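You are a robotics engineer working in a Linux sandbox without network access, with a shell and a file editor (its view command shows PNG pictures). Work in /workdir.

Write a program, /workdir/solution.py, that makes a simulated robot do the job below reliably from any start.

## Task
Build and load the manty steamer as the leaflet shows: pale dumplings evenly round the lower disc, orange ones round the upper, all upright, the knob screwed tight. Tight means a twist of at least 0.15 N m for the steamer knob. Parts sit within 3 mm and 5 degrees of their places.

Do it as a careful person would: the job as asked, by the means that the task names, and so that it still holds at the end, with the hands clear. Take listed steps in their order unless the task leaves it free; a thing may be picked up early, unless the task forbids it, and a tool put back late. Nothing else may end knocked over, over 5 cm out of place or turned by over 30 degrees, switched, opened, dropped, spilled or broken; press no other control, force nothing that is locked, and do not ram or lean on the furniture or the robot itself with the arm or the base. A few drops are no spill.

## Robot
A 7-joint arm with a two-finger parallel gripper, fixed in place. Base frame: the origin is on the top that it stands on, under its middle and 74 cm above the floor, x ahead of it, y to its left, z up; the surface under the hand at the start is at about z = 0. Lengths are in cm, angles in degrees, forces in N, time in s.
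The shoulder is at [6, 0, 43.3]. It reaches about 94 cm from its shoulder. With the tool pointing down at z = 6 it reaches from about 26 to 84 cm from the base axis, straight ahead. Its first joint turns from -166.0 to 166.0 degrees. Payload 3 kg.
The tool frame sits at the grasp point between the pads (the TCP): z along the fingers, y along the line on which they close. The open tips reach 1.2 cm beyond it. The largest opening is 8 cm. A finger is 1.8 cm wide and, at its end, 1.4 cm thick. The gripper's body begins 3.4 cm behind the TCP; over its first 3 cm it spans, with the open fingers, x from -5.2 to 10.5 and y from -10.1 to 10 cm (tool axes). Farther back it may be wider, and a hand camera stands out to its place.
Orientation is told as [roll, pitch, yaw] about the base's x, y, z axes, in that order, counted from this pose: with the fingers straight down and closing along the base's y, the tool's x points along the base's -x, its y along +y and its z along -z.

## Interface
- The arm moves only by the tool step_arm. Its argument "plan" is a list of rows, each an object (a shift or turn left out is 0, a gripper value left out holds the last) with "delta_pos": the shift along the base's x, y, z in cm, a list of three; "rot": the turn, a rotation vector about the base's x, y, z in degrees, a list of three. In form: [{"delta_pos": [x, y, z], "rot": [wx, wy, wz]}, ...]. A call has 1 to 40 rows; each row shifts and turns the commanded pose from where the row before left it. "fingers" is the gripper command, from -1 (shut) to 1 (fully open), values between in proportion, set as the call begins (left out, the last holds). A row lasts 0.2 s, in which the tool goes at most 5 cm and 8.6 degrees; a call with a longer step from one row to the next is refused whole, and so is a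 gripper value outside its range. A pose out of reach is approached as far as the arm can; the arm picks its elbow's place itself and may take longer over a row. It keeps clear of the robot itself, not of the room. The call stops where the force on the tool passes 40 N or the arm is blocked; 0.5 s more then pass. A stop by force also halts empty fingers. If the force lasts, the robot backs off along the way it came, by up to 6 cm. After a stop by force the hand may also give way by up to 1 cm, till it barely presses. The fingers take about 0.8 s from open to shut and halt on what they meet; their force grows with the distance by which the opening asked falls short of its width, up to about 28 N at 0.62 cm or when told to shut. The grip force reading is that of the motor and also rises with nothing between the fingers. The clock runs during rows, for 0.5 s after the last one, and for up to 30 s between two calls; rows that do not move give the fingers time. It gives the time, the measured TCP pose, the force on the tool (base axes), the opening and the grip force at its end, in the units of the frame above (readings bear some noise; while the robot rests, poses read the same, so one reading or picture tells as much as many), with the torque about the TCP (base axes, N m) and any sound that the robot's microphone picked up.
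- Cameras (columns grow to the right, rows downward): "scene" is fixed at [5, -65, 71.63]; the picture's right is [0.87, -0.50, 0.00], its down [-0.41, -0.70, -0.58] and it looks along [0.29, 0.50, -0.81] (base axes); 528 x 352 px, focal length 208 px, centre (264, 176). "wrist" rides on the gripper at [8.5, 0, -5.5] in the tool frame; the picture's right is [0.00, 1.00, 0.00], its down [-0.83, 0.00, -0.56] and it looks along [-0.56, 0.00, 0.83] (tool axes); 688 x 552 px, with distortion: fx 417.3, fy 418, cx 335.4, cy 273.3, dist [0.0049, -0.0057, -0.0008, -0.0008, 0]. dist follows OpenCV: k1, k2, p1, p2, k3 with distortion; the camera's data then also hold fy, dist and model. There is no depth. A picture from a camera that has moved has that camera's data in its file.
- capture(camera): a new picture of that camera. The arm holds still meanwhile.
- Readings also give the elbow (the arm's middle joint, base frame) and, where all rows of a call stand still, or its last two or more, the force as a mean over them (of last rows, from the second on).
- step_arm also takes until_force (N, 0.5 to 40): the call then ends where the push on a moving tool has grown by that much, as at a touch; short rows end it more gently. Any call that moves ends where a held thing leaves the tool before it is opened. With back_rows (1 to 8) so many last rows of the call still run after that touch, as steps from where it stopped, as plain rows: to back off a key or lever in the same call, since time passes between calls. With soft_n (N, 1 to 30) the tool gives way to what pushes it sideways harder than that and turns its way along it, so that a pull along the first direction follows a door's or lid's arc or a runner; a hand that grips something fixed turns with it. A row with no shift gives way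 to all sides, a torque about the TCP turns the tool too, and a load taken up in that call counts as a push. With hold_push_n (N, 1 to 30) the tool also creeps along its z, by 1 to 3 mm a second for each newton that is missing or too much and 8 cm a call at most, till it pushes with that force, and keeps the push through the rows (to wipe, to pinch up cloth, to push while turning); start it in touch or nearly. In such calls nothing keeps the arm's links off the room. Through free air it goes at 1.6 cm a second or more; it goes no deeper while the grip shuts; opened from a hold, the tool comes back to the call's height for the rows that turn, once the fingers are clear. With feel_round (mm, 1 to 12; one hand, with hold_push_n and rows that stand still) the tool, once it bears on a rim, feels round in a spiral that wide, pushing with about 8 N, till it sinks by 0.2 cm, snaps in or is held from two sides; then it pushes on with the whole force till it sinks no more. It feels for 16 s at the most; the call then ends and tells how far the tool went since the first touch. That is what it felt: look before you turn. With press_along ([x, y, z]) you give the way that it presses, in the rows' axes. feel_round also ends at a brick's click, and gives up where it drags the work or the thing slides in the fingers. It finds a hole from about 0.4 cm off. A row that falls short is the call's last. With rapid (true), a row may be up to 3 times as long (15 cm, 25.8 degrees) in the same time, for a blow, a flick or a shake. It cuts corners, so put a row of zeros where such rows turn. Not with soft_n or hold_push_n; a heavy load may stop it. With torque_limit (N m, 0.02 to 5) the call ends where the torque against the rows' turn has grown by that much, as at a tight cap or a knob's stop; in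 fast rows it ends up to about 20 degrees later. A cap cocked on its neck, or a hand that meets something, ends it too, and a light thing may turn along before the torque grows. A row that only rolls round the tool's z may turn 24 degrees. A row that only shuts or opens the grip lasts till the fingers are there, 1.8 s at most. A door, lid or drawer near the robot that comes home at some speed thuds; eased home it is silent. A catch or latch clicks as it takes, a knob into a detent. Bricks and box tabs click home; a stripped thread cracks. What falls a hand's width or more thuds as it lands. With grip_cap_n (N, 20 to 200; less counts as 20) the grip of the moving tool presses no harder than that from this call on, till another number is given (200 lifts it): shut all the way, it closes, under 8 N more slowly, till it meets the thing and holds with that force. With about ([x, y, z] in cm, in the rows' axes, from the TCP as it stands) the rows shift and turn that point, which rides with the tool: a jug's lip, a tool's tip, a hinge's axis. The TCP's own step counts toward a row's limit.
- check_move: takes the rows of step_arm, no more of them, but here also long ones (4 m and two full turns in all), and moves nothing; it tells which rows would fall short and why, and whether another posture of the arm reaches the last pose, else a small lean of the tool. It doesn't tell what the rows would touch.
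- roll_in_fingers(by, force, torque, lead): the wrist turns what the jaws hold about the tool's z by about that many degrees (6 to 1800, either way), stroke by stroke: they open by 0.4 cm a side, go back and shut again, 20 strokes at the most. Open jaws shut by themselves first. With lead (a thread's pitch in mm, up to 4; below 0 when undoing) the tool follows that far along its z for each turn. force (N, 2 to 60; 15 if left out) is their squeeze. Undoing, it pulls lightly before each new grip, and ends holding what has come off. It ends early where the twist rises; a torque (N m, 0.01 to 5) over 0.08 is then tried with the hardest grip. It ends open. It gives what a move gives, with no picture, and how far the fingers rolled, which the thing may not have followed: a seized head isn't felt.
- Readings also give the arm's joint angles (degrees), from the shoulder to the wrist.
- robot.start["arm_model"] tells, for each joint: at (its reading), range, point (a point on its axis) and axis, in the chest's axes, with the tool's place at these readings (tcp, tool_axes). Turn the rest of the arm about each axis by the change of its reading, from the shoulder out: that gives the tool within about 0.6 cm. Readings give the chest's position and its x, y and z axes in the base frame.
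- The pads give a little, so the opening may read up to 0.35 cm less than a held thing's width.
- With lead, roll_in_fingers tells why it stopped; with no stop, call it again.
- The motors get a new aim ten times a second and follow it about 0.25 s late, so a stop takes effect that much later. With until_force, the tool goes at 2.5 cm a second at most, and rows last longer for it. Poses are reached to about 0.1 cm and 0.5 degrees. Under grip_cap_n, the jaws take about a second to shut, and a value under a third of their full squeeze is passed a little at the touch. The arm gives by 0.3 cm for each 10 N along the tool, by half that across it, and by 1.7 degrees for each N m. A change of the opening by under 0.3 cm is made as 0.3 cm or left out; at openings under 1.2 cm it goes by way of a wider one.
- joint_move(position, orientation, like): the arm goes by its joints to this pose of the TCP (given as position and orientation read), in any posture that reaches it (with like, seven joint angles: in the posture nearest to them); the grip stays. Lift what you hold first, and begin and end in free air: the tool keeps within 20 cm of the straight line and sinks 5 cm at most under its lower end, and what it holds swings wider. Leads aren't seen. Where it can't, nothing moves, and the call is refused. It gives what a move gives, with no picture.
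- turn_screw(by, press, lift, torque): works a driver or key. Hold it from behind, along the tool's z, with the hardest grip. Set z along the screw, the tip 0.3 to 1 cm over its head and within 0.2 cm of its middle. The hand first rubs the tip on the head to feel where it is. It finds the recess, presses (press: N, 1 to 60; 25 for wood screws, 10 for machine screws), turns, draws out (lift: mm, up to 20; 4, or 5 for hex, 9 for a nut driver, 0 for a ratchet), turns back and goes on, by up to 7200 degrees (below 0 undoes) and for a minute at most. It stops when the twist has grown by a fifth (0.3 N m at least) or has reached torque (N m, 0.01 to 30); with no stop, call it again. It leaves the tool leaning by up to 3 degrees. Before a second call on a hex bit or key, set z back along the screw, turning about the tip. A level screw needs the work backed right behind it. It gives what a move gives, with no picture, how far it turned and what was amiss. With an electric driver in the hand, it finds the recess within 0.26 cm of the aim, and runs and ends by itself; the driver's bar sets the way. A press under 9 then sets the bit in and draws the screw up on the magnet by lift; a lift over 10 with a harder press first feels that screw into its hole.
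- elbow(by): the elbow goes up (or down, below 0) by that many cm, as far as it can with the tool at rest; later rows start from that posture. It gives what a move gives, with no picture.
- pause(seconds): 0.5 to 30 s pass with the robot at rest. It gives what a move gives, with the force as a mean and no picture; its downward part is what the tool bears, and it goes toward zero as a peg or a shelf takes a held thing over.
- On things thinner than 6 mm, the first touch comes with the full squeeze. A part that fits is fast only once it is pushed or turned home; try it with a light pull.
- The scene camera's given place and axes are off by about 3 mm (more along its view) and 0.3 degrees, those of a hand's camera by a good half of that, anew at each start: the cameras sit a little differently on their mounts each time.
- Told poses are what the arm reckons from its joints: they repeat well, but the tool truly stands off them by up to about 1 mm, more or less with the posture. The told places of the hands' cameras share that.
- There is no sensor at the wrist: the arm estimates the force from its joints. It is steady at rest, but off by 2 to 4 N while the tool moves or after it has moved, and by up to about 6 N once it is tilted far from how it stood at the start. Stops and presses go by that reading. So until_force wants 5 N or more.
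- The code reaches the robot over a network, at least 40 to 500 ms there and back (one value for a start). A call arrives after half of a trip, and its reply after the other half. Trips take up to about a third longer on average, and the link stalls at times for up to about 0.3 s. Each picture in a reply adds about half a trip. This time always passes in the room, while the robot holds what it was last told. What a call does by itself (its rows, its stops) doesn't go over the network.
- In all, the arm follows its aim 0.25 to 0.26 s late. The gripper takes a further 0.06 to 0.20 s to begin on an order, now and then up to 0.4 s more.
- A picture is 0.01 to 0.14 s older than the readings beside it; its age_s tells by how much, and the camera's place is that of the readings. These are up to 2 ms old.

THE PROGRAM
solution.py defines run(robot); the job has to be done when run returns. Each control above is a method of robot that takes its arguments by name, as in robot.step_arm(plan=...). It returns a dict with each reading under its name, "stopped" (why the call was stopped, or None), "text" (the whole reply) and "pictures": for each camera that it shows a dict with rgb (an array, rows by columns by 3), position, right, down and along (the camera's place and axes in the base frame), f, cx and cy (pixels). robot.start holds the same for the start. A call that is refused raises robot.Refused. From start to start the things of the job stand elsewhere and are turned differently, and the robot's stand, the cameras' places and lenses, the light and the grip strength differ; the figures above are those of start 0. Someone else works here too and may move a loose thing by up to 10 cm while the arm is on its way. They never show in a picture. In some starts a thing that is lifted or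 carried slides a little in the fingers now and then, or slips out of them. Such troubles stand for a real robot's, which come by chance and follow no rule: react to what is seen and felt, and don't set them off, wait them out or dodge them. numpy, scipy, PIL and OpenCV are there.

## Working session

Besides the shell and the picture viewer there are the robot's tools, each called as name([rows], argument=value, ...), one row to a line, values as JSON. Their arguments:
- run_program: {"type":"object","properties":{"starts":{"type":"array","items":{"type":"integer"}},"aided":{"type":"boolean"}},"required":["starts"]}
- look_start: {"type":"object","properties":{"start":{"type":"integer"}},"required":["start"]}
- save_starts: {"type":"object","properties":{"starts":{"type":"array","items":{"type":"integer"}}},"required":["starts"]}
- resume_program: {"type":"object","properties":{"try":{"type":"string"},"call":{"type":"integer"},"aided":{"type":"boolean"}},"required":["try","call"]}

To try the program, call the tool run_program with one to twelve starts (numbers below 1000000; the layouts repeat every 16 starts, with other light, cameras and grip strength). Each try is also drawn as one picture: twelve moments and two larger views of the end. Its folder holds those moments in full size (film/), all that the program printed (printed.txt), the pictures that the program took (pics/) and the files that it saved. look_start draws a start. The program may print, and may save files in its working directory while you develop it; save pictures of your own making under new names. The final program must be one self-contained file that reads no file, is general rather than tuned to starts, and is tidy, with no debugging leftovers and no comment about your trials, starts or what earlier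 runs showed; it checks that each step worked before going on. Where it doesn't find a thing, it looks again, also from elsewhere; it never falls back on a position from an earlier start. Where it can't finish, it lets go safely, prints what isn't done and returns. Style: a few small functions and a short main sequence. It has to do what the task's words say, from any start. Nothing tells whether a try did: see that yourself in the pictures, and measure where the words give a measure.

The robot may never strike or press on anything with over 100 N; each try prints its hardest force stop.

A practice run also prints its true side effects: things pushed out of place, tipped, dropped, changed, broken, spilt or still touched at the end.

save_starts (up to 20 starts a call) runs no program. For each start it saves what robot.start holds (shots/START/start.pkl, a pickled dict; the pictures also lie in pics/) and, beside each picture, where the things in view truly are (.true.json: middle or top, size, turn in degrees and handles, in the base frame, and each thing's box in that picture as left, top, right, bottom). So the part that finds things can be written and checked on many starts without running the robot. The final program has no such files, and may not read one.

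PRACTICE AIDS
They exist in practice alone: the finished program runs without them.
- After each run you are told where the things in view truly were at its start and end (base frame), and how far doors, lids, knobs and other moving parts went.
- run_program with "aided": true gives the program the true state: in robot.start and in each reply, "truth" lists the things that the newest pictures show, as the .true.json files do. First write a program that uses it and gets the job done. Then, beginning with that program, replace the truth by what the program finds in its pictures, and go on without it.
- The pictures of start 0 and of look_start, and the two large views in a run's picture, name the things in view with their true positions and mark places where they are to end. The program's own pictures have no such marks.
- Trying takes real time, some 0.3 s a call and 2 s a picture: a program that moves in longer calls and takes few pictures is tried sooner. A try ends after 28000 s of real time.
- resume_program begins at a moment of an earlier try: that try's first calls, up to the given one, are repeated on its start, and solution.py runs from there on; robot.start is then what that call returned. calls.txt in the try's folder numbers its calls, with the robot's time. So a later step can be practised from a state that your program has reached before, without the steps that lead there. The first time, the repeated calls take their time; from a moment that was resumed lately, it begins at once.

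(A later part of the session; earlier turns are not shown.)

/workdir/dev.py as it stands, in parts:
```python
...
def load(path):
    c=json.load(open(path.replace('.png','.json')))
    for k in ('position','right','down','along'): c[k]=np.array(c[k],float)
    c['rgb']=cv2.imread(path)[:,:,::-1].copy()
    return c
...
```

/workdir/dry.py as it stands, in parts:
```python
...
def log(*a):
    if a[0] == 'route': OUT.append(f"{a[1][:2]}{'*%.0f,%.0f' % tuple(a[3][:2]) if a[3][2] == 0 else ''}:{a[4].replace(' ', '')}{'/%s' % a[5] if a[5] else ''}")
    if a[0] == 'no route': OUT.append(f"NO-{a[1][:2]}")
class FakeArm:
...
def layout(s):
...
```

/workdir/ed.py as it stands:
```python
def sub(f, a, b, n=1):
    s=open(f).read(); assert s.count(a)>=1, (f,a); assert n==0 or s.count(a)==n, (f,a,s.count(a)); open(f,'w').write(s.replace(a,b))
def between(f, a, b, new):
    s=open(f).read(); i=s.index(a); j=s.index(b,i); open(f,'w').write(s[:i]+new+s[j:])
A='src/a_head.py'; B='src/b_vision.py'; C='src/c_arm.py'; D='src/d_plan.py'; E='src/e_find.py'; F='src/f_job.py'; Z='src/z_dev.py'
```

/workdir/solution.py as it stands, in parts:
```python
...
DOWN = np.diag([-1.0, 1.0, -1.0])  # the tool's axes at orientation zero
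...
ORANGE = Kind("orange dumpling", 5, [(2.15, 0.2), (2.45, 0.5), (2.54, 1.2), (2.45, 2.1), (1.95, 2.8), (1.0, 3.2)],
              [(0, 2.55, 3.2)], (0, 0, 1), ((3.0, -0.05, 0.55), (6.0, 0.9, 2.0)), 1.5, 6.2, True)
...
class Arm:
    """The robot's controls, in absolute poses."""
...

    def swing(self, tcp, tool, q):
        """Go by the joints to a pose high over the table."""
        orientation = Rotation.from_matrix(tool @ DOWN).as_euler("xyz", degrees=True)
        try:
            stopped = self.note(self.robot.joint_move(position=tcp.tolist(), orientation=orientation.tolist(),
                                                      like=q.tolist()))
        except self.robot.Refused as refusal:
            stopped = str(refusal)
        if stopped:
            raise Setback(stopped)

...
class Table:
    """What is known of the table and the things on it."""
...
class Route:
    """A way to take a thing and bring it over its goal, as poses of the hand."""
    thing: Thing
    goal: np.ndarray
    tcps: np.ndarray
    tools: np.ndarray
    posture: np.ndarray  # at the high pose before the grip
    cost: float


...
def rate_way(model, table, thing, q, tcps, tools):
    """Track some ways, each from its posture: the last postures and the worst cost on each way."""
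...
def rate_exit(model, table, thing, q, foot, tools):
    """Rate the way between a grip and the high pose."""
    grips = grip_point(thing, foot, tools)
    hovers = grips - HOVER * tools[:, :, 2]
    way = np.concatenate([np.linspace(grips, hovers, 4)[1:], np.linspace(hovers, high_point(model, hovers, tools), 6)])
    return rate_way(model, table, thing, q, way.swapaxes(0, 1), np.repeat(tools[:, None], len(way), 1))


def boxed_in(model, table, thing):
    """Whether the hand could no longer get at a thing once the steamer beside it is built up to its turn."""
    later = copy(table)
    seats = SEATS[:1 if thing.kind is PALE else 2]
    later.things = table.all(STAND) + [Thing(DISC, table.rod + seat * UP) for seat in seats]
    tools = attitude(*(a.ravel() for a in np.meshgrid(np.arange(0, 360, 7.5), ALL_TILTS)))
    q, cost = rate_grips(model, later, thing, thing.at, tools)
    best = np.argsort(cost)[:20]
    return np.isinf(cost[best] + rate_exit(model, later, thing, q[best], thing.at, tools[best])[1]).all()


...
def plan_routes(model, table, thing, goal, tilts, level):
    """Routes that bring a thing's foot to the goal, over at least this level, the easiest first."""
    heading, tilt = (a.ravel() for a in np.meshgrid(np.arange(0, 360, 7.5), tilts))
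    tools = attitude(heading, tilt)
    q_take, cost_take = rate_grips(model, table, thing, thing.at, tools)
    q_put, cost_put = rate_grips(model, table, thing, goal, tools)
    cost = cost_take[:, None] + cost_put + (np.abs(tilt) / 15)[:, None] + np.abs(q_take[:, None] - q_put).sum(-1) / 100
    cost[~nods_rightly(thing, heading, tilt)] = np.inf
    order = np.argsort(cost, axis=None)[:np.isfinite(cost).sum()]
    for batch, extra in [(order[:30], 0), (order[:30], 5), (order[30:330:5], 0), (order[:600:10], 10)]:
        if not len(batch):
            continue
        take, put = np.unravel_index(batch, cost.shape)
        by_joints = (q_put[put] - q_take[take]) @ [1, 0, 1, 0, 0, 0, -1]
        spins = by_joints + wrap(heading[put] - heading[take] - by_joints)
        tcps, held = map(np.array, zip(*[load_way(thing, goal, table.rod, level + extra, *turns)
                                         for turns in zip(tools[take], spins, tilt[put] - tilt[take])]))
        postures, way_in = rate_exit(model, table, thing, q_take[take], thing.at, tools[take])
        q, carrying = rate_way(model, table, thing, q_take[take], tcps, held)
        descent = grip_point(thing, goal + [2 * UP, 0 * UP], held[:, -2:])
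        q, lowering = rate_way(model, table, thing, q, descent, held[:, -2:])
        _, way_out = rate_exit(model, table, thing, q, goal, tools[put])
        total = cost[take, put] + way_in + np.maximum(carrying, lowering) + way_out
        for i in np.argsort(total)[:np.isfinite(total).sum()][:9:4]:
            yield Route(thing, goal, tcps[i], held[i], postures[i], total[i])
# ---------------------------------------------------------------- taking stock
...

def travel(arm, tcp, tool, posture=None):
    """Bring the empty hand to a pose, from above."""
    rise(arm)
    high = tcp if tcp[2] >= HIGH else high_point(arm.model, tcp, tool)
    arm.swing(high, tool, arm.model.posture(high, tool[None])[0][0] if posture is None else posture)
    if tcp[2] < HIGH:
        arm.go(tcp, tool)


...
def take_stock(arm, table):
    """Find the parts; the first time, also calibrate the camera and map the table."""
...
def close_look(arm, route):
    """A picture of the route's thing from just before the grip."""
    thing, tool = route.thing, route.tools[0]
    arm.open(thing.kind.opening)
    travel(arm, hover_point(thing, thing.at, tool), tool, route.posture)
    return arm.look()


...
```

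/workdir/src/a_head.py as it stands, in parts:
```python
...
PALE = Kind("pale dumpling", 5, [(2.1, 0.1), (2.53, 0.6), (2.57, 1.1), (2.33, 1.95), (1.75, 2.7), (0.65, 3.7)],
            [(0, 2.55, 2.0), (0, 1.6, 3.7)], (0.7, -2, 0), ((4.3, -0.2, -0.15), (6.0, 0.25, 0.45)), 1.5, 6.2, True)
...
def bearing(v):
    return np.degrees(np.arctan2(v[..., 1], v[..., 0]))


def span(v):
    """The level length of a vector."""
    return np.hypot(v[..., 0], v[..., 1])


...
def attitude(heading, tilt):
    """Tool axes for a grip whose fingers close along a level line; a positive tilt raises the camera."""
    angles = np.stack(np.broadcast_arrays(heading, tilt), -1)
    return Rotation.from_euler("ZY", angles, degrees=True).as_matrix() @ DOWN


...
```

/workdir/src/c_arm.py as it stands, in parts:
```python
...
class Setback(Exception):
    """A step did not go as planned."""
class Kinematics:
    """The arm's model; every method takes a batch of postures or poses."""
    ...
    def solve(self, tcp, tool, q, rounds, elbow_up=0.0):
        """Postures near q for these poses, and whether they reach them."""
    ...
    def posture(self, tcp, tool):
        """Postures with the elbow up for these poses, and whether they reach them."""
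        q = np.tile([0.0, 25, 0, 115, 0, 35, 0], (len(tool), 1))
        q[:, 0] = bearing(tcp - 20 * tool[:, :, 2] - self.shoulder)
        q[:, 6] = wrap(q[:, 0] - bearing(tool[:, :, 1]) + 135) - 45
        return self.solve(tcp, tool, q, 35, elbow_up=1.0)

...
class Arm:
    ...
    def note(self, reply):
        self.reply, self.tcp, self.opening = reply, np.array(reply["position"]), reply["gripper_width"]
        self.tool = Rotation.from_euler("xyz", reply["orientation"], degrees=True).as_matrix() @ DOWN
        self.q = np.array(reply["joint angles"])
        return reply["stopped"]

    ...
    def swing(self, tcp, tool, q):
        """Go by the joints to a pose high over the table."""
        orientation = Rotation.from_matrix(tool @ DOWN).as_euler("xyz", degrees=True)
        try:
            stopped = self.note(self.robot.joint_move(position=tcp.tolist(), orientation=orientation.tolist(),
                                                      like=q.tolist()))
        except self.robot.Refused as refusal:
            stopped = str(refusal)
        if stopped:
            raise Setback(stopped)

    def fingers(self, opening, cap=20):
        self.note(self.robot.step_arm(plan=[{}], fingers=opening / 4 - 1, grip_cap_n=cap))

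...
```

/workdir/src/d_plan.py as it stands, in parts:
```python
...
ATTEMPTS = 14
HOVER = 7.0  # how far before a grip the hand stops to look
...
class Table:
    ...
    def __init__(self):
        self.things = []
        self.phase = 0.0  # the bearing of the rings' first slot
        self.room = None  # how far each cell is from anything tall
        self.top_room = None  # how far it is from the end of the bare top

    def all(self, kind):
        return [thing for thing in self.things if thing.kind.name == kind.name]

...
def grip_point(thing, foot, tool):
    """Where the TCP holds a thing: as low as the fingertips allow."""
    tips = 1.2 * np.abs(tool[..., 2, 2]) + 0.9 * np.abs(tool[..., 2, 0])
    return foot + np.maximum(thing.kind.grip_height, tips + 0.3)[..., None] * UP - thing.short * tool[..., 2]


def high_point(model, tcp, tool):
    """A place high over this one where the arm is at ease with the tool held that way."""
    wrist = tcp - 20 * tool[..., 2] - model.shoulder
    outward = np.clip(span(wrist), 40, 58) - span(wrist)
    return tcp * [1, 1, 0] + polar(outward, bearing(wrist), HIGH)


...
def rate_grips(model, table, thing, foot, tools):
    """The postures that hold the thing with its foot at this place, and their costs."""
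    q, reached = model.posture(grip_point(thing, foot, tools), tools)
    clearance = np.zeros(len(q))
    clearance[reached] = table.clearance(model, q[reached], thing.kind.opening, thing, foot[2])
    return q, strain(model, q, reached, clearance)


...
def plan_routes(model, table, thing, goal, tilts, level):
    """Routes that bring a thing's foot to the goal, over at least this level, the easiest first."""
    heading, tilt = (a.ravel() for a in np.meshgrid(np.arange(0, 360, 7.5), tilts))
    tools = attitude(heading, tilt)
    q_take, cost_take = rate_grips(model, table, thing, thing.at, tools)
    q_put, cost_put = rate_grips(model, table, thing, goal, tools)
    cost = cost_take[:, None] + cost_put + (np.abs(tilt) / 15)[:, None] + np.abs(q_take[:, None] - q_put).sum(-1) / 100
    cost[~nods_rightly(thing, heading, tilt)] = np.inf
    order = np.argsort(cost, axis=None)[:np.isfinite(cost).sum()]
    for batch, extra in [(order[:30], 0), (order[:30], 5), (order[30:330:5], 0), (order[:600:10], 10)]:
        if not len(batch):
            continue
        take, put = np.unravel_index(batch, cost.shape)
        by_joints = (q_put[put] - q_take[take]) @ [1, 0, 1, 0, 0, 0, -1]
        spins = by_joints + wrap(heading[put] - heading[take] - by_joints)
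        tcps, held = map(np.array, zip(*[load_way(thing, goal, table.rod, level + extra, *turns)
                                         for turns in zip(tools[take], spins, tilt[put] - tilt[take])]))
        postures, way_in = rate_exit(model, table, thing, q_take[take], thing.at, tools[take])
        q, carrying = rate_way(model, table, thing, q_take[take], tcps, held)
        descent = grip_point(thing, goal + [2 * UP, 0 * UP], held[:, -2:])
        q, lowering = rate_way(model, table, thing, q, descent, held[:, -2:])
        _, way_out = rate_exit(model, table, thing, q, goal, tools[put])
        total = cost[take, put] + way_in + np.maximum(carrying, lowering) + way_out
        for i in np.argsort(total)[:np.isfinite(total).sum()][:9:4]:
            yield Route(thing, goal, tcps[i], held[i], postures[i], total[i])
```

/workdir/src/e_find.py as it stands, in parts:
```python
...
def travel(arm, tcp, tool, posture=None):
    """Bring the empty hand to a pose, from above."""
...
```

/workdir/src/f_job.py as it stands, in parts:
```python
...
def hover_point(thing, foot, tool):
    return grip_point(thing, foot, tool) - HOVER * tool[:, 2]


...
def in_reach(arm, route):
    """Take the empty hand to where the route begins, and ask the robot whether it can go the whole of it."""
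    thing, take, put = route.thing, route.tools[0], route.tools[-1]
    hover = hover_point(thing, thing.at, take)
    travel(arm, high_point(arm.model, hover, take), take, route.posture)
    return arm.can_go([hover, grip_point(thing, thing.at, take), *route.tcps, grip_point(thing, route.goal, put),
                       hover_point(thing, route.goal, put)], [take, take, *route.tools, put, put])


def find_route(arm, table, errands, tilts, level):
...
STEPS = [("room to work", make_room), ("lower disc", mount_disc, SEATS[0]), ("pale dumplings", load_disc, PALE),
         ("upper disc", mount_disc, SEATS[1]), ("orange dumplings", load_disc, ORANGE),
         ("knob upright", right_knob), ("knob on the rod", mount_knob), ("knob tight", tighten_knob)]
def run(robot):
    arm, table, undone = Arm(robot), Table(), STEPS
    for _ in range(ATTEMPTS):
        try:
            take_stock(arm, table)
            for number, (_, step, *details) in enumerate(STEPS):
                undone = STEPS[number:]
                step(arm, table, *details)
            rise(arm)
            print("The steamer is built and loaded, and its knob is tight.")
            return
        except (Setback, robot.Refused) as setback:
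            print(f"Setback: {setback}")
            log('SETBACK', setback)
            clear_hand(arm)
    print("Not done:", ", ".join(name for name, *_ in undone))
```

```bash
cd /workdir && python - <<'E'
from ed import *
between(C,'        try:\n            stopped = self.note(self.robot.joint_move','\n    def fingers','''        if self.note(self.robot.joint_move(position=tcp.tolist(), orientation=orientation.tolist(), like=q.tolist())):
            raise Setback(self.reply["stopped"])
''')
sub(F,'''    travel(arm, high_point(arm.model, hover, take), take, route.posture)
    return arm.can_go''','''    try:
        travel(arm, high_point(arm.model, hover, take), take, route.posture)
    except arm.robot.Refused:
        return False
    return arm.can_go''')
sub(D,'''        self.room = None  #''','''        self.setbacks = 0
        self.room = None  #''')
sub(D,'''    q_put, cost_put = rate_grips''','''    cost_take += table.setbacks * (1 + np.cos(np.radians(heading + 137 * table.setbacks)))  # try from another side
    q_put, cost_put = rate_grips''')
sub(F,'''    for _ in range(ATTEMPTS):
''','''    for table.setbacks in range(ATTEMPTS):
''')
E
cat > t54.py <<'E'
import dry
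from dry import *
import multiprocessing as mp
def fr(arm, route):
    m=arm.model; q=route.posture[None]; th=route.thing; Q=[q[0]]
    t=route.tools[0]; h=hover_point(th,th.at,t)
    for p in np.vstack([np.linspace(high_point(m,h,t),h,6),grip_point(th,th.at,t)]): q,_=m.solve(p[None],t[None],q,6); Q.append(q[0])
    for p,t in zip(route.tcps,route.tools): q,_=m.solve(p[None],t[None],q,6); Q.append(q[0])
    Q=np.array(Q); REC.append((int(np.abs(Q[:,2]).max()),int(np.abs(np.diff(Q[:,2])).max()),int(Q[0,2]),int(route.cost))); return True
dry.in_reach=fr; REC=[]
def one(s):
    d,T=layout(s); arm=FakeArm(d); REC.clear(); T.phase = bearing(T.rod - arm.model.shoulder)
    try:
        for _, step, *details in STEPS[:-1]: step(arm, T, *details)
    except Setback as e: return s,'FAIL',e
    return s,len(REC),sorted(REC,reverse=True)[:4]
with mp.Pool(2) as P:
    for r in P.imap(one,range(32)): print(*r,flush=True)
E
timeout 570 python t54.py
```

```text
0 13 [(116, 38, -116, 17), (116, 26, -116, 12), (31, 3, 1, 23), (22, 1, 22, 7)]
1 13 [(116, 25, -116, 13), (47, 6, -9, 14), (41, 3, 9, 20), (25, 2, 25, 7)]
2 14 [(38, 13, -1, 28), (38, 4, 16, 6), (36, 11, 15, 49), (26, 7, 16, 11)]
3 13 [(115, 36, -115, 13), (47, 6, -9, 13), (36, 3, 7, 20), (29, 5, 29, 9)]
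4 13 [(118, 40, -118, 17), (33, 6, -4, 9), (29, 2, 29, 8), (26, 5, 19, 7)]
5 13 [(114, 23, -114, 14), (38, 15, 7, 28), (31, 3, -6, 15), (23, 13, 17, 30)]
6 13 [(128, 48, -128, 11), (117, 29, -117, 16), (41, 5, -9, 11), (28, 3, -1, 21)]
7 14 [(45, 4, -15, 12), (40, 3, -2, 19), (39, 5, 2, 13), (38, 3, -2, 14)]
8 13 [(116, 22, -116, 12), (35, 4, -27, 11), (31, 5, 31, 8), (26, 8, 13, 20)]
9 13 [(30, 5, 30, 9), (29, 11, 27, 27), (24, 14, 17, 13), (23, 7, 21, 6)]
10 14 [(61, 19, 51, 11), (53, 5, 7, 33), (46, 8, -45, 43), (42, 20, 32, 32)]
11 13 [(128, 48, -128, 12), (41, 4, -37, 13), (27, 11, 14, 21), (24, 7, 15, 19)]
12 13 [(126, 43, -126, 12), (27, 3, -1, 24), (23, 9, 21, 8), (23, 7, 14, 21)]
13 14 [(126, 42, -126, 12), (40, 14, 0, 26), (37, 15, 37, 30), (31, 6, 31, 9)]
14 13 [(113, 58, -113, 18), (43, 4, 20, 7), (31, 3, 0, 25), (27, 2, 27, 8)]
15 13 [(80, 33, -62, 8), (49, 7, -9, 22), (24, 8, 13, 19), (21, 1, 5, 7)]
16 FAIL there is no way to bring a orange dumpling
17 13 [(116, 25, -116, 12), (36, 4, -8, 18), (27, 7, 14, 21), (27, 2, 27, 7)]
18 14 [(103, 12, -103, 15), (42, 18, -4, 33), (24, 6, 15, 9), (23, 1, 23, 7)]
19 13 [(41, 8, -25, 19), (39, 12, 35, 45), (36, 2, 16, 5), (29, 3, -1, 22)]
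20 13 [(115, 26, -115, 14), (39, 8, -4, 8), (26, 2, 26, 8), (25, 6, 22, 6)]
21 FAIL there is no way to bring a orange dumpling
22 13 [(127, 48, -127, 13), (116, 38, -116, 13), (35, 4, -7, 12), (32, 3, 0, 26)]
23 14 [(63, 19, -5, 18), (39, 6, -10, 14), (36, 6, -20, 10), (29, 9, 5, 18)]
24 13 [(123, 36, -123, 13), (30, 5, 30, 9), (30, 5, -22, 11), (26, 3, 0, 19)]
25 13 [(116, 42, -116, 15), (42, 14, 37, 9), (26, 2, 26, 7), (18, 1, 2, 17)]
26 14 [(59, 12, 15, 22), (58, 25, 26, 30), (43, 3, -13, 24), (38, 3, -2, 26)]
27 13 [(117, 31, -117, 14), (77, 25, -60, 9), (45, 18, -4, 37), (42, 4, -6, 16)]
28 FAIL there is no way to bring a orange dumpling
29 13 [(124, 37, -124, 11), (37, 4, -6, 19), (31, 6, -31, 10), (30, 7, 27, 8)]
30 14 [(113, 56, -113, 17), (27, 11, 25, 8), (26, 4, -3, 8), (25, 2, 25, 7)]
31 13 [(116, 32, -116, 15), (80, 37, -61, 8), (25, 6, 14, 17), (23, 4, 0, 29)]
```

```bash
cd /workdir && grep -n "setbacks\|Refused" src/*.py && cat > t55.py <<'E'
from dry import *
d,T=layout(14); m=Kinematics(d)
th=min(T.all(PALE),key=lambda t:span(t.at-[30.1,14.1,0]))
tools=attitude(np.array([-52.5]),-10)
q,c=rate_grips(m,T,th,th.at,tools); print(q.round(),c)
grips = grip_point(th, th.at, tools); hovers = grips - HOVER * tools[:, :, 2]
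way = np.concatenate([np.linspace(grips, hovers, 4)[1:], np.linspace(hovers, high_point(m, hovers, tools), 6)])
for e in (0,1):
    p=q
    for w in way:
        p,r=m.solve(w,tools,p,6,e); print(e,w[0],p[0].round(),r)
print(m.posture(way[-1],tools))
E
python t55.py
```

```text
src/d_plan.py:39:        self.setbacks = 0
src/d_plan.py:232:    cost_take += table.setbacks * (1 + np.cos(np.radians(heading + 137 * table.setbacks)))  # try from another side
src/f_job.py:106:    except arm.robot.Refused:
src/f_job.py:353:    for table.setbacks in range(ATTEMPTS):
src/f_job.py:362:        except (Setback, robot.Refused) as setback:
src/z_dev.py:32:    def __init__(s, r): s.r = r; s.start = r.start; s.Refused = r.Refused
[[ 49.  42.  -6. 163.  15. -24.  83.]] [2.9]
0 [29.85 14.42  5.14] [ 51.  36.  -6. 165.  18. -21.  82.] [ True]
0 [29.61 14.74  7.43] [ 55.  30.  -8. 168.  21. -17.  81.] [ True]
0 [29.36 15.06  9.73] [ 61.  24. -12. 170.  25. -12.  78.] [ True]
0 [29.36 15.06  9.73] [ 60.  24. -11. 170.  26. -12.  77.] [ True]
0 [31.24 16.64 14.19] [ 93.  16. -42. 169.  30.   2.  74.] [ True]
0 [33.12 18.22 18.64] [134.  15. -85. 168.  24.  14.  77.] [ True]
0 [34.99 19.79 23.09] [ 153.   22. -106.  164.   26.   26.   75.] [ True]
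0 [36.87 21.37 27.55] [ 156.   29. -111.  159.   28.   37.   71.] [ True]
0 [38.75 22.94 32.  ] [ 155.   34. -114.  153.   29.   46.   69.] [ True]
1 [29.85 14.42  5.14] [ 51.  36.  -6. 165.  18. -21.  82.] [ True]
1 [29.61 14.74  7.43] [ 55.  30.  -8. 168.  21. -17.  80.] [ True]
1 [29.36 15.06  9.73] [ 61.  24. -11. 170.  25. -12.  78.] [ True]
1 [29.36 15.06  9.73] [ 60.  24. -11. 170.  26. -12.  77.] [ True]
1 [31.24 16.64 14.19] [ 93.  16. -42. 169.  30.   2.  74.] [ True]
1 [33.12 18.22 18.64] [134.  15. -85. 168.  24.  14.  78.] [ True]
1 [34.99 19.79 23.09] [ 151.   23. -103.  164.   29.   27.   72.] [ True]
1 [36.87 21.37 27.55] [ 153.   33. -107.  158.   36.   39.   66.] [ True]
1 [38.75 22.94 32.  ] [ 150.   41. -109.  152.   38.   51.   62.] [ True]
(array([[ 32.7 , -15.26,   5.26, 153.72, -12.88,  42.25,  99.88]]), array([ True]))
```

```bash
cd /workdir && python - <<'E'
from dry import *
for s in list(range(16))+[16,21,28,17,18,19,20,22,23,24,25,26,27,29,30,31]:
    d,T=layout(s); m=Kinematics(d)
    print(s, round(max(span(t.at-m.shoulder) for t in T.all(ORANGE)),1), end=' | ')
E
python - <<'E'
from ed import *
sub(D,'''    posture: np.ndarray  # at the high pose before the grip
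''','')
sub(D,'''    return rate_way(model, table, thing, q, way.swapaxes(0, 1), np.repeat(tools[:, None], len(way), 1))
''','''    return rate_way(model, table, thing, q, way.swapaxes(0, 1), np.repeat(tools[:, None], len(way), 1))[1]
''')
sub(D,'thing.at, tools[best])[1]).all()','thing.at, tools[best])).all()')
sub(D,'postures, way_in = rate_exit','way_in = rate_exit')
sub(D,'_, way_out = rate_exit','way_out = rate_exit')
sub(D,'held[i], postures[i], total[i])','held[i], total[i])')
sub(E,'def travel(arm, tcp, tool, posture=None):','def travel(arm, tcp, tool):')
sub(E,'arm.swing(high, tool, arm.model.posture(high, tool[None])[0][0] if posture is None else posture)','arm.swing(high, tool)')
between(C,'    def swing(','\n    def fingers','''    def swing(self, tcp, tool):
        """Go by the joints to a pose high over the table, with the elbow up."""
        orientation = Rotation.from_matrix(tool @ DOWN).as_euler("xyz", degrees=True).tolist()
        like = self.model.posture(tcp, tool[None])[0][0].tolist()
        if self.note(self.robot.joint_move(position=tcp.tolist(), orientation=orientation, like=like)):
            raise Setback(self.reply["stopped"])
''')
sub(F,', tool, route.posture)',', tool)')
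sub(F,', take, route.posture)',', take)')
E
cat > exp12.py <<'E'

def _run(robot):
    G = globals(); arm, table = Arm(robot), Table()
    take_stock(arm, table)
    nothing = lambda *a, **k: None
    for n in 'view_from_above locate_steamer locate carry lower_on_rod let_go fit_disc log_held see_held_disc sight_rod'.split(): G[n] = nothing
    def pick(arm, route):
        log('POSE', np.int32(arm.q)); arm.load = route.thing; return np.zeros(3)
    def set_down(arm, goal): arm.load.at = goal
    G.update(pick=pick, set_down=set_down, line_up_disc=lambda arm, over: over, fit_outline=lambda v, k, at, r: (at, 1))
    arm.look = arm.settle = nothing
    for name, step, *details in STEPS[:-1]:
        if step is not right_knob: step(arm, table, *details)
    log('DONE')
E
cat src/[a-z]_*.py exp12.py > solution.py; python -c "import solution"
```

```text
0 83.9 | 1 81.0 | 2 84.4 | 3 81.8 | 4 79.6 | 5 84.3 | 6 83.3 | 7 29.5 | 8 82.2 | 9 79.8 | 10 29.9 | 11 82.5 | 12 83.8 | 13 85.3 | 14 83.8 | 15 81.2 | 16 86.3 | 21 86.2 | 28 86.7 | 17 82.7 | 18 85.5 | 19 84.0 | 20 79.1 | 22 84.1 | 23 33.9 | 24 81.2 | 25 76.7 | 26 31.8 | 27 85.2 | 29 82.9 | 30 82.9 | 31 82.8 | 
```

run_program(starts=[46,0,6,10,15,3,7,11], aided=true)

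```text
start 46: the program ran to its end; ended at 165 s after 68 calls; force stops 0; side effects: none; picture: runs/048_start46/film.png
truly, at the start (base frame, cm): steamer stand middle [51.0, 25.1, 7.4], turned -18.0 degrees; steamer disc middle [21.5, 33.5, 2.8], turned -18.0 degrees; meat dumpling middle [16.6, 8.2, 3.1], turned -5.0 degrees; meat dumpling middle [25.1, 7.3, 3.1], turned 45.0 degrees; meat dumpling middle [33.8, 6.9, 3.1], turned 95.0 degrees; meat dumpling middle [21.4, 14.9, 3.1], turned 145.0 degrees; meat dumpling middle [30.1, 14.1, 3.1], turned -165.0 degrees; steamer disc middle [80.2, 34.6, 2.8], turned -5.0 degrees; pumpkin dumpling middle [72.3, 6.8, 2.8], turned 12.0 degrees; pumpkin dumpling middle [80.8, 8.3, 2.8], turned 62.0 degrees; pumpkin dumpling middle [89.2, 10.3, 2.8], turned 112.0 degrees; pumpkin dumpling middle [75.1, 14.6, 2.8], turned 162.0 degrees; pumpkin dumpling middle [83.6, 16.2, 2.8], turned -148.0 degrees; steamer knob middle [60.9, 8.6, 1.9], turned -15.0 degrees; steamer leaflet middle [52.6, 58.3, 13.3], turned 2.0 degrees; meat dumpling board middle [25.4, 10.9, 0.6], turned -5.0 degrees
truly, at the end (base frame, cm): steamer stand middle [51.0, 25.1, 7.4], turned -18.0 degrees; steamer disc middle [21.5, 33.5, 2.8], turned -18.0 degrees; meat dumpling middle [16.6, 8.2, 3.1], turned -5.0 degrees; meat dumpling middle [25.1, 7.3, 3.1], turned 45.0 degrees; meat dumpling middle [33.8, 6.9, 3.1], turned 95.0 degrees; meat dumpling middle [21.4, 14.9, 3.1], turned 145.0 degrees; meat dumpling middle [30.1, 14.1, 3.1], turned -165.0 degrees; steamer disc middle [80.2, 34.6, 2.8], turned -5.0 degrees; pumpkin dumpling middle [72.3, 6.8, 2.8], turned 12.0 degrees; pumpkin dumpling middle [80.8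, 8.3, 2.8], turned 62.0 degrees; pumpkin dumpling middle [89.2, 10.3, 2.8], turned 112.0 degrees; pumpkin dumpling middle [75.1, 14.6, 2.8], turned 162.0 degrees; pumpkin dumpling middle [83.6, 16.2, 2.8], turned -148.0 degrees; steamer knob middle [60.9, 8.6, 1.9], turned -15.0 degrees; pumpkin dumpling board middle [80.0, 11.8, 0.6], turned 12.0 degrees

start 0: the program ran to its end; ended at 149 s after 67 calls; force stops 0; side effects: none; picture: runs/048_start0/film.png
truly, at the start (base frame, cm): steamer stand middle [52.9, -18.7, 7.4], turned -27.0 degrees; steamer disc middle [38.3, 6.9, 2.8], turned -72.0 degrees; meat dumpling middle [17.0, -15.6, 3.1], turned -44.0 degrees; meat dumpling middle [23.1, -21.7, 3.1], turned 6.0 degrees; meat dumpling middle [29.6, -27.4, 3.1], turned 56.0 degrees; meat dumpling middle [25.0, -13.4, 3.1], turned 106.0 degrees; meat dumpling middle [31.2, -19.5, 3.1], turned 156.0 degrees; steamer disc middle [79.9, -31.0, 2.8], turned -45.0 degrees; pumpkin dumpling middle [56.1, -44.0, 2.8], turned -34.0 degrees; pumpkin dumpling middle [63.1, -49.0, 2.8], turned 16.0 degrees; pumpkin dumpling middle [70.5, -53.6, 2.8], turned 66.0 degrees; pumpkin dumpling middle [63.7, -40.5, 2.8], turned 116.0 degrees; pumpkin dumpling middle [70.8, -45.5, 2.8], turned 166.0 degrees; steamer knob middle [41.6, -31.3, 1.9], turned -28.0 degrees; steamer leaflet middle [81.9, -0.2, 13.3], turned -47.0 degrees
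truly, at the end (base frame, cm): steamer stand middle [52.9, -18.7, 7.4], turned -27.0 degrees; steamer disc middle [38.3, 6.9, 2.8], turned -72.0 degrees; meat dumpling middle [17.0, -15.6, 3.1], turned -44.0 degrees; meat dumpling middle [23.1, -21.7, 3.1], turned 6.0 degrees; meat dumpling middle [29.6, -27.4, 3.1], turned 56.0 degrees; meat dumpling middle [25.0, -13.4, 3.1], turned 106.0 degrees; meat dumpling middle [31.2, -19.5, 3.1], turned 156.0 degrees; steamer disc middle [79.9, -31.0, 2.8], turned -45.0 degrees; pumpkin dumpling middle [56.1, -44.0, 2.8], turned -34.0 degrees; pumpkin dumpling middle [63.1, -49.0, 2.8], turned 16.0 degrees; pumpkin dumpling middle [70.5, -53.6, 2.8], turned 66.0 degrees; pumpkin dumpling middle [63.7, -40.5, 2.8], turned 116.0 degrees; pumpkin dumpling middle [70.8, -45.5, 2.8], turned 166.0 degrees; steamer knob middle [41.6, -31.3, 1.9], turned -28.0 degrees; meat dumpling board middle [25.6, -19.1, 0.6], turned -44.0 degrees; pumpkin dumpling board middle [65.2, -46.0, 0.6], turned -34.0 degrees

start 6: the program ran to its end; ended at 162 s after 67 calls; force stops 0; side effects: none; picture: runs/048_start6/film.png
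truly, at the start (base frame, cm): steamer stand middle [56.6, -18.9, 7.4], turned -59.0 degrees; steamer disc middle [38.9, 0.0, 2.8], turned -74.0 degrees; meat dumpling middle [20.2, -18.1, 3.1], turned -49.0 degrees; meat dumpling middle [25.6, -24.8, 3.1], turned 1.0 degrees; meat dumpling middle [31.5, -31.2, 3.1], turned 51.0 degrees; meat dumpling middle [28.4, -16.8, 3.1], turned 101.0 degrees; meat dumpling middle [34.0, -23.4, 3.1], turned 151.0 degrees; steamer disc middle [81.2, -32.5, 2.8], turned -49.0 degrees; pumpkin dumpling middle [57.2, -42.8, 2.8], turned -59.0 degrees; pumpkin dumpling middle [61.5, -50.2, 2.8], turned -9.0 degrees; pumpkin dumpling middle [66.3, -57.5, 2.8], turned 41.0 degrees; pumpkin dumpling middle [65.5, -42.8, 2.8], turned 91.0 degrees; pumpkin dumpling middle [69.9, -50.2, 2.8], turned 141.0 degrees; steamer knob middle [47.9, -36.2, 1.9], turned -64.0 degrees; steamer leaflet middle [76.7, 2.8, 13.3], turned -45.0 degrees; meat dumpling board middle [28.4, -22.4, 0.6], turned -49.0 degrees
truly, at the end (base frame, cm): steamer stand middle [56.6, -18.9, 7.4], turned -59.0 degrees; steamer disc middle [38.9, 0.0, 2.8], turned -74.0 degrees; meat dumpling middle [20.2, -18.1, 3.1], turned -49.0 degrees; meat dumpling middle [25.6, -24.8, 3.1], turned 1.0 degrees; meat dumpling middle [31.5, -31.2, 3.1], turned 51.0 degrees; meat dumpling middle [28.4, -16.8, 3.1], turned 101.0 degrees; meat dumpling middle [34.0, -23.4, 3.1], turned 151.0 degrees; steamer disc middle [81.2, -32.5, 2.8], turned -49.0 degrees; pumpkin dumpling middle [57.2, -42.8, 2.8], turned -59.0 degrees; pumpkin dumpling middle [61.5, -50.2, 2.8], turned -9.0 degrees; pumpkin dumpling middle [66.3, -57.5, 2.8], turned 41.0 degrees; pumpkin dumpling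 middle [65.5, -42.8, 2.8], turned 91.0 degrees; pumpkin dumpling middle [69.9, -50.2, 2.8], turned 141.0 degrees; steamer knob middle [47.9, -36.2, 1.9], turned -64.0 degrees; pumpkin dumpling board middle [64.6, -48.4, 0.6], turned -59.0 degrees; meat dumpling board middle [28.4, -22.4, 0.6], turned -49.0 degrees

start 10: the program ran to its end; ended at 192 s after 74 calls; force stops 0; side effects: none; picture: runs/048_start10/film.png
truly, at the start (base frame, cm): steamer stand middle [36.2, 11.6, 7.4], turned -117.0 degrees; steamer disc middle [41.5, 39.9, 2.8], turned -82.0 degrees; meat dumpling middle [14.2, 50.2, 3.1], turned -88.0 degrees; meat dumpling middle [14.3, 41.6, 3.1], turned -38.0 degrees; meat dumpling middle [15.0, 33.0, 3.1], turned 12.0 degrees; meat dumpling middle [21.4, 46.2, 3.1], turned 62.0 degrees; meat dumpling middle [21.7, 37.5, 3.1], turned 112.0 degrees; steamer disc middle [46.5, -13.7, 2.8], turned -86.0 degrees; pumpkin dumpling middle [21.0, -8.7, 2.8], turned -102.0 degrees; pumpkin dumpling middle [19.0, -17.1, 2.8], turned -52.0 degrees; pumpkin dumpling middle [17.5, -25.6, 2.8], turned -2.0 degrees; pumpkin dumpling middle [27.1, -14.4, 2.8], turned 48.0 degrees; pumpkin dumpling middle [25.2, -22.9, 2.8], turned 98.0 degrees; steamer knob middle [17.7, 9.5, 1.9], turned -119.0 degrees; steamer leaflet middle [69.2, 13.0, 13.3], turned -90.0 degrees
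truly, at the end (base frame, cm): steamer stand middle [36.2, 11.6, 7.4], turned -117.0 degrees; steamer disc middle [41.5, 39.9, 2.8], turned -82.0 degrees; meat dumpling middle [14.2, 50.2, 3.1], turned -88.0 degrees; meat dumpling middle [14.3, 41.6, 3.1], turned -38.0 degrees; meat dumpling middle [15.0, 33.0, 3.1], turned 12.0 degrees; meat dumpling middle [21.4, 46.2, 3.1], turned 62.0 degrees; meat dumpling middle [21.7, 37.5, 3.1], turned 112.0 degrees; steamer disc middle [46.5, -13.7, 2.8], turned -86.0 degrees; pumpkin dumpling middle [21.0, -8.7, 2.8], turned -102.0 degrees; pumpkin dumpling middle [19.0, -17.1, 2.8], turned -52.0 degrees; pumpkin dumpling middle [17.5, -25.6, 2.8], turned -2.0 degrees; pumpkin dumpling middle [27.1, -14.4, 2.8], turned 48.0 degrees; pumpkin dumpling middle [25.2, -22.9, 2.8], turned 98.0 degrees; steamer knob middle [17.7, 9.5, 1.9], turned -119.0 degrees; steamer leaflet middle [69.2, 13.0, 13.3], turned -90.0 degrees

start 15: the program ran to its end; ended at 149 s after 67 calls; force stops 0; side effects: none; picture: runs/048_start15/film.png
truly, at the start (base frame, cm): steamer stand middle [50.6, 24.7, 7.4], turned 1.0 degrees; steamer disc middle [28.3, 27.5, 2.8], turned 6.0 degrees; meat dumpling middle [25.9, 1.8, 3.1], turned 1.0 degrees; meat dumpling middle [34.5, 1.8, 3.1], turned 51.0 degrees; meat dumpling middle [43.2, 2.2, 3.1], turned 101.0 degrees; meat dumpling middle [30.1, 9.0, 3.1], turned 151.0 degrees; meat dumpling middle [38.8, 9.0, 3.1], turned -159.0 degrees; steamer disc middle [72.4, 35.9, 2.8], turned -13.0 degrees; pumpkin dumpling middle [69.8, 8.5, 2.8], turned -7.0 degrees; pumpkin dumpling middle [78.3, 7.2, 2.8], turned 43.0 degrees; pumpkin dumpling middle [86.9, 6.5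, 2.8], turned 93.0 degrees; pumpkin dumpling middle [74.9, 15.0, 2.8], turned 143.0 degrees; pumpkin dumpling middle [83.5, 13.8, 2.8], turned -167.0 degrees; steamer knob middle [51.8, 5.1, 1.9], turned 30.0 degrees; meat dumpling board middle [34.5, 5.4, 0.6], turned 1.0 degrees; pumpkin dumpling board middle [78.7, 10.8, 0.6], turned -7.0 degrees
truly, at the end (base frame, cm): steamer stand middle [50.6, 24.7, 7.4], turned 1.0 degrees; steamer disc middle [28.3, 27.5, 2.8], turned 6.0 degrees; meat dumpling middle [25.9, 1.8, 3.1], turned 1.0 degrees; meat dumpling middle [34.5, 1.8, 3.1], turned 51.0 degrees; meat dumpling middle [43.2, 2.2, 3.1], turned 101.0 degrees; meat dumpling middle [30.1, 9.0, 3.1], turned 151.0 degrees; meat dumpling middle [38.8, 9.0, 3.1], turned -159.0 degrees; steamer disc middle [72.4, 35.9, 2.8], turned -13.0 degrees; pumpkin dumpling middle [69.8, 8.5, 2.8], turned -7.0 degrees; pumpkin dumpling middle [78.3, 7.2, 2.8], turned 43.0 degrees; pumpkin dumpling middle [86.9, 6.5, 2.8], turned 93.0 degrees; pumpkin dumpling middle [74.9, 15.0, 2.8], turned 143.0 degrees; pumpkin dumpling middle [83.5, 13.8, 2.8], turned -167.0 degrees; steamer knob middle [51.8, 5.1, 1.9], turned 30.0 degrees; meat dumpling board middle [34.5, 5.4, 0.6], turned 1.0 degrees; pumpkin dumpling board middle [78.7, 10.8, 0.6], turned -7.0 degrees

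start 3: the program ran to its end; ended at 156 s after 67 calls; force stops 0; side effects: none; picture: runs/048_start3/film.png
truly, at the start (base frame, cm): steamer stand middle [53.9, 24.1, 7.4], turned -28.0 degrees; steamer disc middle [22.9, 33.1, 2.8], turned -2.0 degrees; meat dumpling middle [18.6, 9.1, 3.1], turned -9.0 degrees; meat dumpling middle [27.0, 7.6, 3.1], turned 41.0 degrees; meat dumpling middle [35.7, 6.6, 3.1], turned 91.0 degrees; meat dumpling middle [23.9, 15.5, 3.1], turned 141.0 degrees; meat dumpling middle [32.5, 14.1, 3.1], turned -169.0 degrees; steamer disc middle [81.9, 35.5, 2.8], turned 14.0 degrees; pumpkin dumpling middle [71.1, 9.3, 2.8], turned -16.0 degrees; pumpkin dumpling middle [79.3, 6.8, 2.8], turned 34.0 degrees; pumpkin dumpling middle [87.7, 4.7, 2.8], turned 84.0 degrees; pumpkin dumpling middle [77.1, 15.0, 2.8], turned 134.0 degrees; pumpkin dumpling middle [85.5, 12.5, 2.8], turned -176.0 degrees; steamer knob middle [58.1, 8.3, 1.9], turned -9.0 degrees; meat dumpling board middle [27.6, 11.2, 0.6], turned -9.0 degrees; pumpkin dumpling board middle [80.3, 10.3, 0.6], turned -16.0 degrees
truly, at the end (base frame, cm): steamer stand middle [53.9, 24.1, 7.4], turned -28.0 degrees; steamer disc middle [22.9, 33.1, 2.8], turned -2.0 degrees; meat dumpling middle [18.6, 9.1, 3.1], turned -9.0 degrees; meat dumpling middle [27.0, 7.6, 3.1], turned 41.0 degrees; meat dumpling middle [35.7, 6.6, 3.1], turned 91.0 degrees; meat dumpling middle [23.9, 15.5, 3.1], turned 141.0 degrees; meat dumpling middle [32.5, 14.1, 3.1], turned -169.0 degrees; steamer disc middle [81.9, 35.5, 2.8], turned 14.0 degrees; pumpkin dumpling middle [71.1, 9.3, 2.8], turned -16.0 degrees; pumpkin dumpling middle [79.3, 6.8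, 2.8], turned 34.0 degrees; pumpkin dumpling middle [87.7, 4.7, 2.8], turned 84.0 degrees; pumpkin dumpling middle [77.1, 15.0, 2.8], turned 134.0 degrees; pumpkin dumpling middle [85.5, 12.5, 2.8], turned -176.0 degrees; steamer knob middle [58.1, 8.3, 1.9], turned -9.0 degrees; pumpkin dumpling board middle [80.3, 10.3, 0.6], turned -16.0 degrees; meat dumpling board middle [27.6, 11.2, 0.6], turned -9.0 degrees

start 7: the program ran to its end; ended at 134 s after 69 calls; force stops 0; side effects: none; picture: runs/048_start7/film.png
truly, at the start (base frame, cm): steamer stand middle [41.2, -3.6, 7.4], turned -140.0 degrees; steamer disc middle [68.3, 2.5, 2.8], turned -134.0 degrees; meat dumpling middle [56.9, 27.6, 3.1], turned -148.0 degrees; meat dumpling middle [49.5, 23.2, 3.1], turned -98.0 degrees; meat dumpling middle [42.3, 18.4, 3.1], turned -48.0 degrees; meat dumpling middle [57.0, 19.3, 3.1], turned 2.0 degrees; meat dumpling middle [49.6, 14.8, 3.1], turned 52.0 degrees; steamer disc middle [34.2, -27.9, 2.8], turned -135.0 degrees; pumpkin dumpling middle [14.5, -14.8, 2.8], turned -133.0 degrees; pumpkin dumpling middle [8.6, -21.0, 2.8], turned -83.0 degrees; pumpkin dumpling middle [2.9, -27.6, 2.8], turned -33.0 degrees; pumpkin dumpling middle [16.9, -22.7, 2.8], turned 17.0 degrees; pumpkin dumpling middle [10.9, -29.1, 2.8], turned 67.0 degrees; steamer knob middle [27.5, 9.1, 1.9], turned -148.0 degrees; steamer leaflet middle [65.2, -32.2, 13.3], turned -134.0 degrees; meat dumpling board middle [51.4, 20.2, 0.6], turned -148.0 degrees
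truly, at the end (base frame, cm): steamer stand middle [41.2, -3.6, 7.4], turned -140.0 degrees; steamer disc middle [68.3, 2.5, 2.8], turned -134.0 degrees; meat dumpling middle [56.9, 27.6, 3.1], turned -148.0 degrees; meat dumpling middle [49.5, 23.2, 3.1], turned -98.0 degrees; meat dumpling middle [42.3, 18.4, 3.1], turned -48.0 degrees; meat dumpling middle [57.0, 19.3, 3.1], turned 2.0 degrees; meat dumpling middle [49.6, 14.8, 3.1], turned 52.0 degrees; steamer disc middle [34.2, -27.9, 2.8], turned -135.0 degrees; pumpkin dumpling middle [14.5, -14.8, 2.8], turned -133.0 degrees; pumpkin dumpling middle [8.6, -21.0, 2.8], turned -83.0 degrees; pumpkin dumpling middle [2.9, -27.6, 2.8], turned -33.0 degrees; pumpkin dumpling middle [16.9, -22.7, 2.8], turned 17.0 degrees; pumpkin dumpling middle [10.9, -29.1, 2.8], turned 67.0 degrees; steamer knob middle [27.5, 9.1, 1.9], turned -148.0 degrees; meat dumpling board middle [51.4, 20.2, 0.6], turned -148.0 degrees

start 11: the program ran to its end; ended at 173 s after 67 calls; force stops 0; side effects: none; picture: runs/048_start11/film.png
truly, at the start (base frame, cm): steamer stand middle [54.7, -17.1, 7.4], turned -34.0 degrees; steamer disc middle [37.5, 1.6, 2.8], turned -68.0 degrees; meat dumpling middle [18.4, -18.7, 3.1], turned -57.0 degrees; meat dumpling middle [22.9, -26.0, 3.1], turned -7.0 degrees; meat dumpling middle [27.9, -33.1, 3.1], turned 43.0 degrees; meat dumpling middle [26.7, -18.4, 3.1], turned 93.0 degrees; meat dumpling middle [31.3, -25.8, 3.1], turned 143.0 degrees; steamer disc middle [78.7, -27.2, 2.8], turned -36.0 degrees; pumpkin dumpling middle [57.7, -40.3, 2.8], turned -51.0 degrees; pumpkin dumpling middle [62.9, -47.2, 2.8], turned -1.0 degrees; pumpkin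 dumpling middle [68.6, -53.8, 2.8], turned 49.0 degrees; pumpkin dumpling middle [66.0, -39.3, 2.8], turned 99.0 degrees; pumpkin dumpling middle [71.3, -46.1, 2.8], turned 149.0 degrees; steamer knob middle [41.8, -36.8, 1.9], turned -78.0 degrees; steamer leaflet middle [78.6, 5.1, 13.3], turned -45.0 degrees; meat dumpling board middle [25.9, -24.0, 0.6], turned -57.0 degrees
truly, at the end (base frame, cm): steamer disc middle [37.5, 1.6, 2.8], turned -68.0 degrees; meat dumpling middle [18.4, -18.7, 3.1], turned -57.0 degrees; meat dumpling middle [22.9, -26.0, 3.1], turned -7.0 degrees; meat dumpling middle [27.9, -33.1, 3.1], turned 43.0 degrees; meat dumpling middle [26.7, -18.4, 3.1], turned 93.0 degrees; meat dumpling middle [31.3, -25.8, 3.1], turned 143.0 degrees; steamer disc middle [78.7, -27.2, 2.8], turned -36.0 degrees; pumpkin dumpling middle [57.7, -40.3, 2.8], turned -51.0 degrees; pumpkin dumpling middle [62.9, -47.2, 2.8], turned -1.0 degrees; pumpkin dumpling middle [68.6, -53.8, 2.8], turned 49.0 degrees; pumpkin dumpling middle [66.0, -39.3, 2.8], turned 99.0 degrees; pumpkin dumpling middle [71.3, -46.1, 2.8], turned 149.0 degrees; steamer knob middle [41.8, -36.8, 1.9], turned -78.0 degrees; meat dumpling board middle [25.9, -24.0, 0.6], turned -57.0 degrees; pumpkin dumpling board middle [65.7, -44.9, 0.6], turned -51.0 degrees
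```

```bash
cd /workdir && ls runs | tail -5 && grep -E "NOT IN REACH|no route|EXC|DONE|POSE" -r runs/048_*/printed.txt | head -40; wc -l src/*.py
```

```text
048_start15
048_start3
048_start46
048_start6
048_start7
runs/048_start0/printed.txt:[43/16] POSE [ -3  -2 -14 143  38  83  28]
runs/048_start0/printed.txt:[45/16] POSE [ -50  -16   -3  152    8   50 -141]
runs/048_start0/printed.txt:[47/16] POSE [-59 -18  28 153   0  47 117]
runs/048_start0/printed.txt:[49/16] POSE [ -54  -16    0  151    4   64 -170]
runs/048_start0/printed.txt:[51/16] POSE [-80 -33  62 152  15  57 115]
runs/048_start0/printed.txt:[53/16] POSE [-53 -13   0 149   0  80   0]
runs/048_start0/printed.txt:[55/16] POSE [-39  20   7 115  67  48  60]
runs/048_start0/printed.txt:[57/16] POSE [-39  12   0 118  -4  58 -22]
runs/048_start0/printed.txt:[59/16] POSE [-34  13   0 118   0  48   9]
runs/048_start0/printed.txt:[61/16] POSE [-38  13  -4 118  14  45  97]
runs/048_start0/printed.txt:[63/16] POSE [-33  14   0 119 -10  39  48]
runs/048_start0/printed.txt:[65/16] POSE [-40  20   0 119   3  12  -5]
runs/048_start0/printed.txt:[67/16] POSE [ -44   -3    3  140    0   42 -123]
runs/048_start0/printed.txt:[67/16] DONE
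runs/048_start10/printed.txt:[42/16] POSE [ 12 -11   0 149  14  84  13]
runs/048_start10/printed.txt:[44/16] POSE [ 69  20  -1 113 -40  88 -35]
runs/048_start10/printed.txt:[46/16] POSE [ 77   2   3 133   0  44 118]
runs/048_start10/printed.txt:[48/16] POSE [ 79  16   3 113 -21  89 -21]
runs/048_start10/printed.txt:[50/16] POSE [  74   -4    5  139   -1   54 -189]
runs/048_start10/printed.txt:[52/16] POSE [ 63 -13   4 154   0  28   8]
runs/048_start10/printed.txt:[54/16] POSE [  81  -16   -5  152   -5   53 -190]
runs/048_start10/printed.txt:[56/16] POSE [-38  13   0 120  32  86  29]
runs/048_start10/printed.txt:[58/16] POSE [-37   0  -1 135 -11  86 -11]
runs/048_start10/printed.txt:[60/16] NOT IN REACH orange dumpling [ 17.57 -25.62   1.2 ] [30.22 13.24  8.15] t44 h-128>150 l12 c36 0.0
runs/048_start10/printed.txt:[62/16] NOT IN REACH orange dumpling [ 17.57 -25.62   1.2 ] [30.22 13.24  8.15] t30 h-158>150 l12 c51 0.0
runs/048_start10/printed.txt:[64/16] POSE [ -56  -14   -5  149   -5   72 -185]
runs/048_start10/printed.txt:[66/16] POSE [-38 -14   0 150   3  74   5]
runs/048_start10/printed.txt:[68/16] POSE [-50 -13   0 149  -2  80  -3]
runs/048_start10/printed.txt:[68/16] no route orange dumpling [20.93 -8.69  1.2 ] [42.   13.86  8.15]
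runs/048_start10/printed.txt:[70/16] POSE [-22 -13   0 149  -5  80  -5]
runs/048_start10/printed.txt:[72/16] POSE [ 42   0  11 135   0  43   1]
runs/048_start10/printed.txt:[74/16] POSE [  29   -1    0  138    0   42 -195]
runs/048_start10/printed.txt:[74/16] DONE
runs/048_start11/printed.txt:[43/16] POSE [-27  -2  -1 144  37  84  26]
runs/048_start11/printed.txt:[45/16] POSE [ -56  -11   -4  148    9   49 -134]
runs/048_start11/printed.txt:[47/16] POSE [-41 -14   0 154 -14  36  75]
runs/048_start11/printed.txt:[49/16] POSE [ -54  -16   -4  152    1   53 -165]
runs/048_start11/printed.txt:[51/16] POSE [ -32  -16   -6  152   -6   53 -192]
runs/048_start11/printed.txt:[53/16] POSE [ -47  -16   -6  151   -4   64 -185]
runs/048_start11/printed.txt:[55/16] POSE [-38  18   6 116  60  58  55]
  138 src/a_head.py
  198 src/b_vision.py
  150 src/c_arm.py
  251 src/d_plan.py
  129 src/e_find.py
  368 src/f_job.py
   56 src/z_dev.py
 1290 total
```

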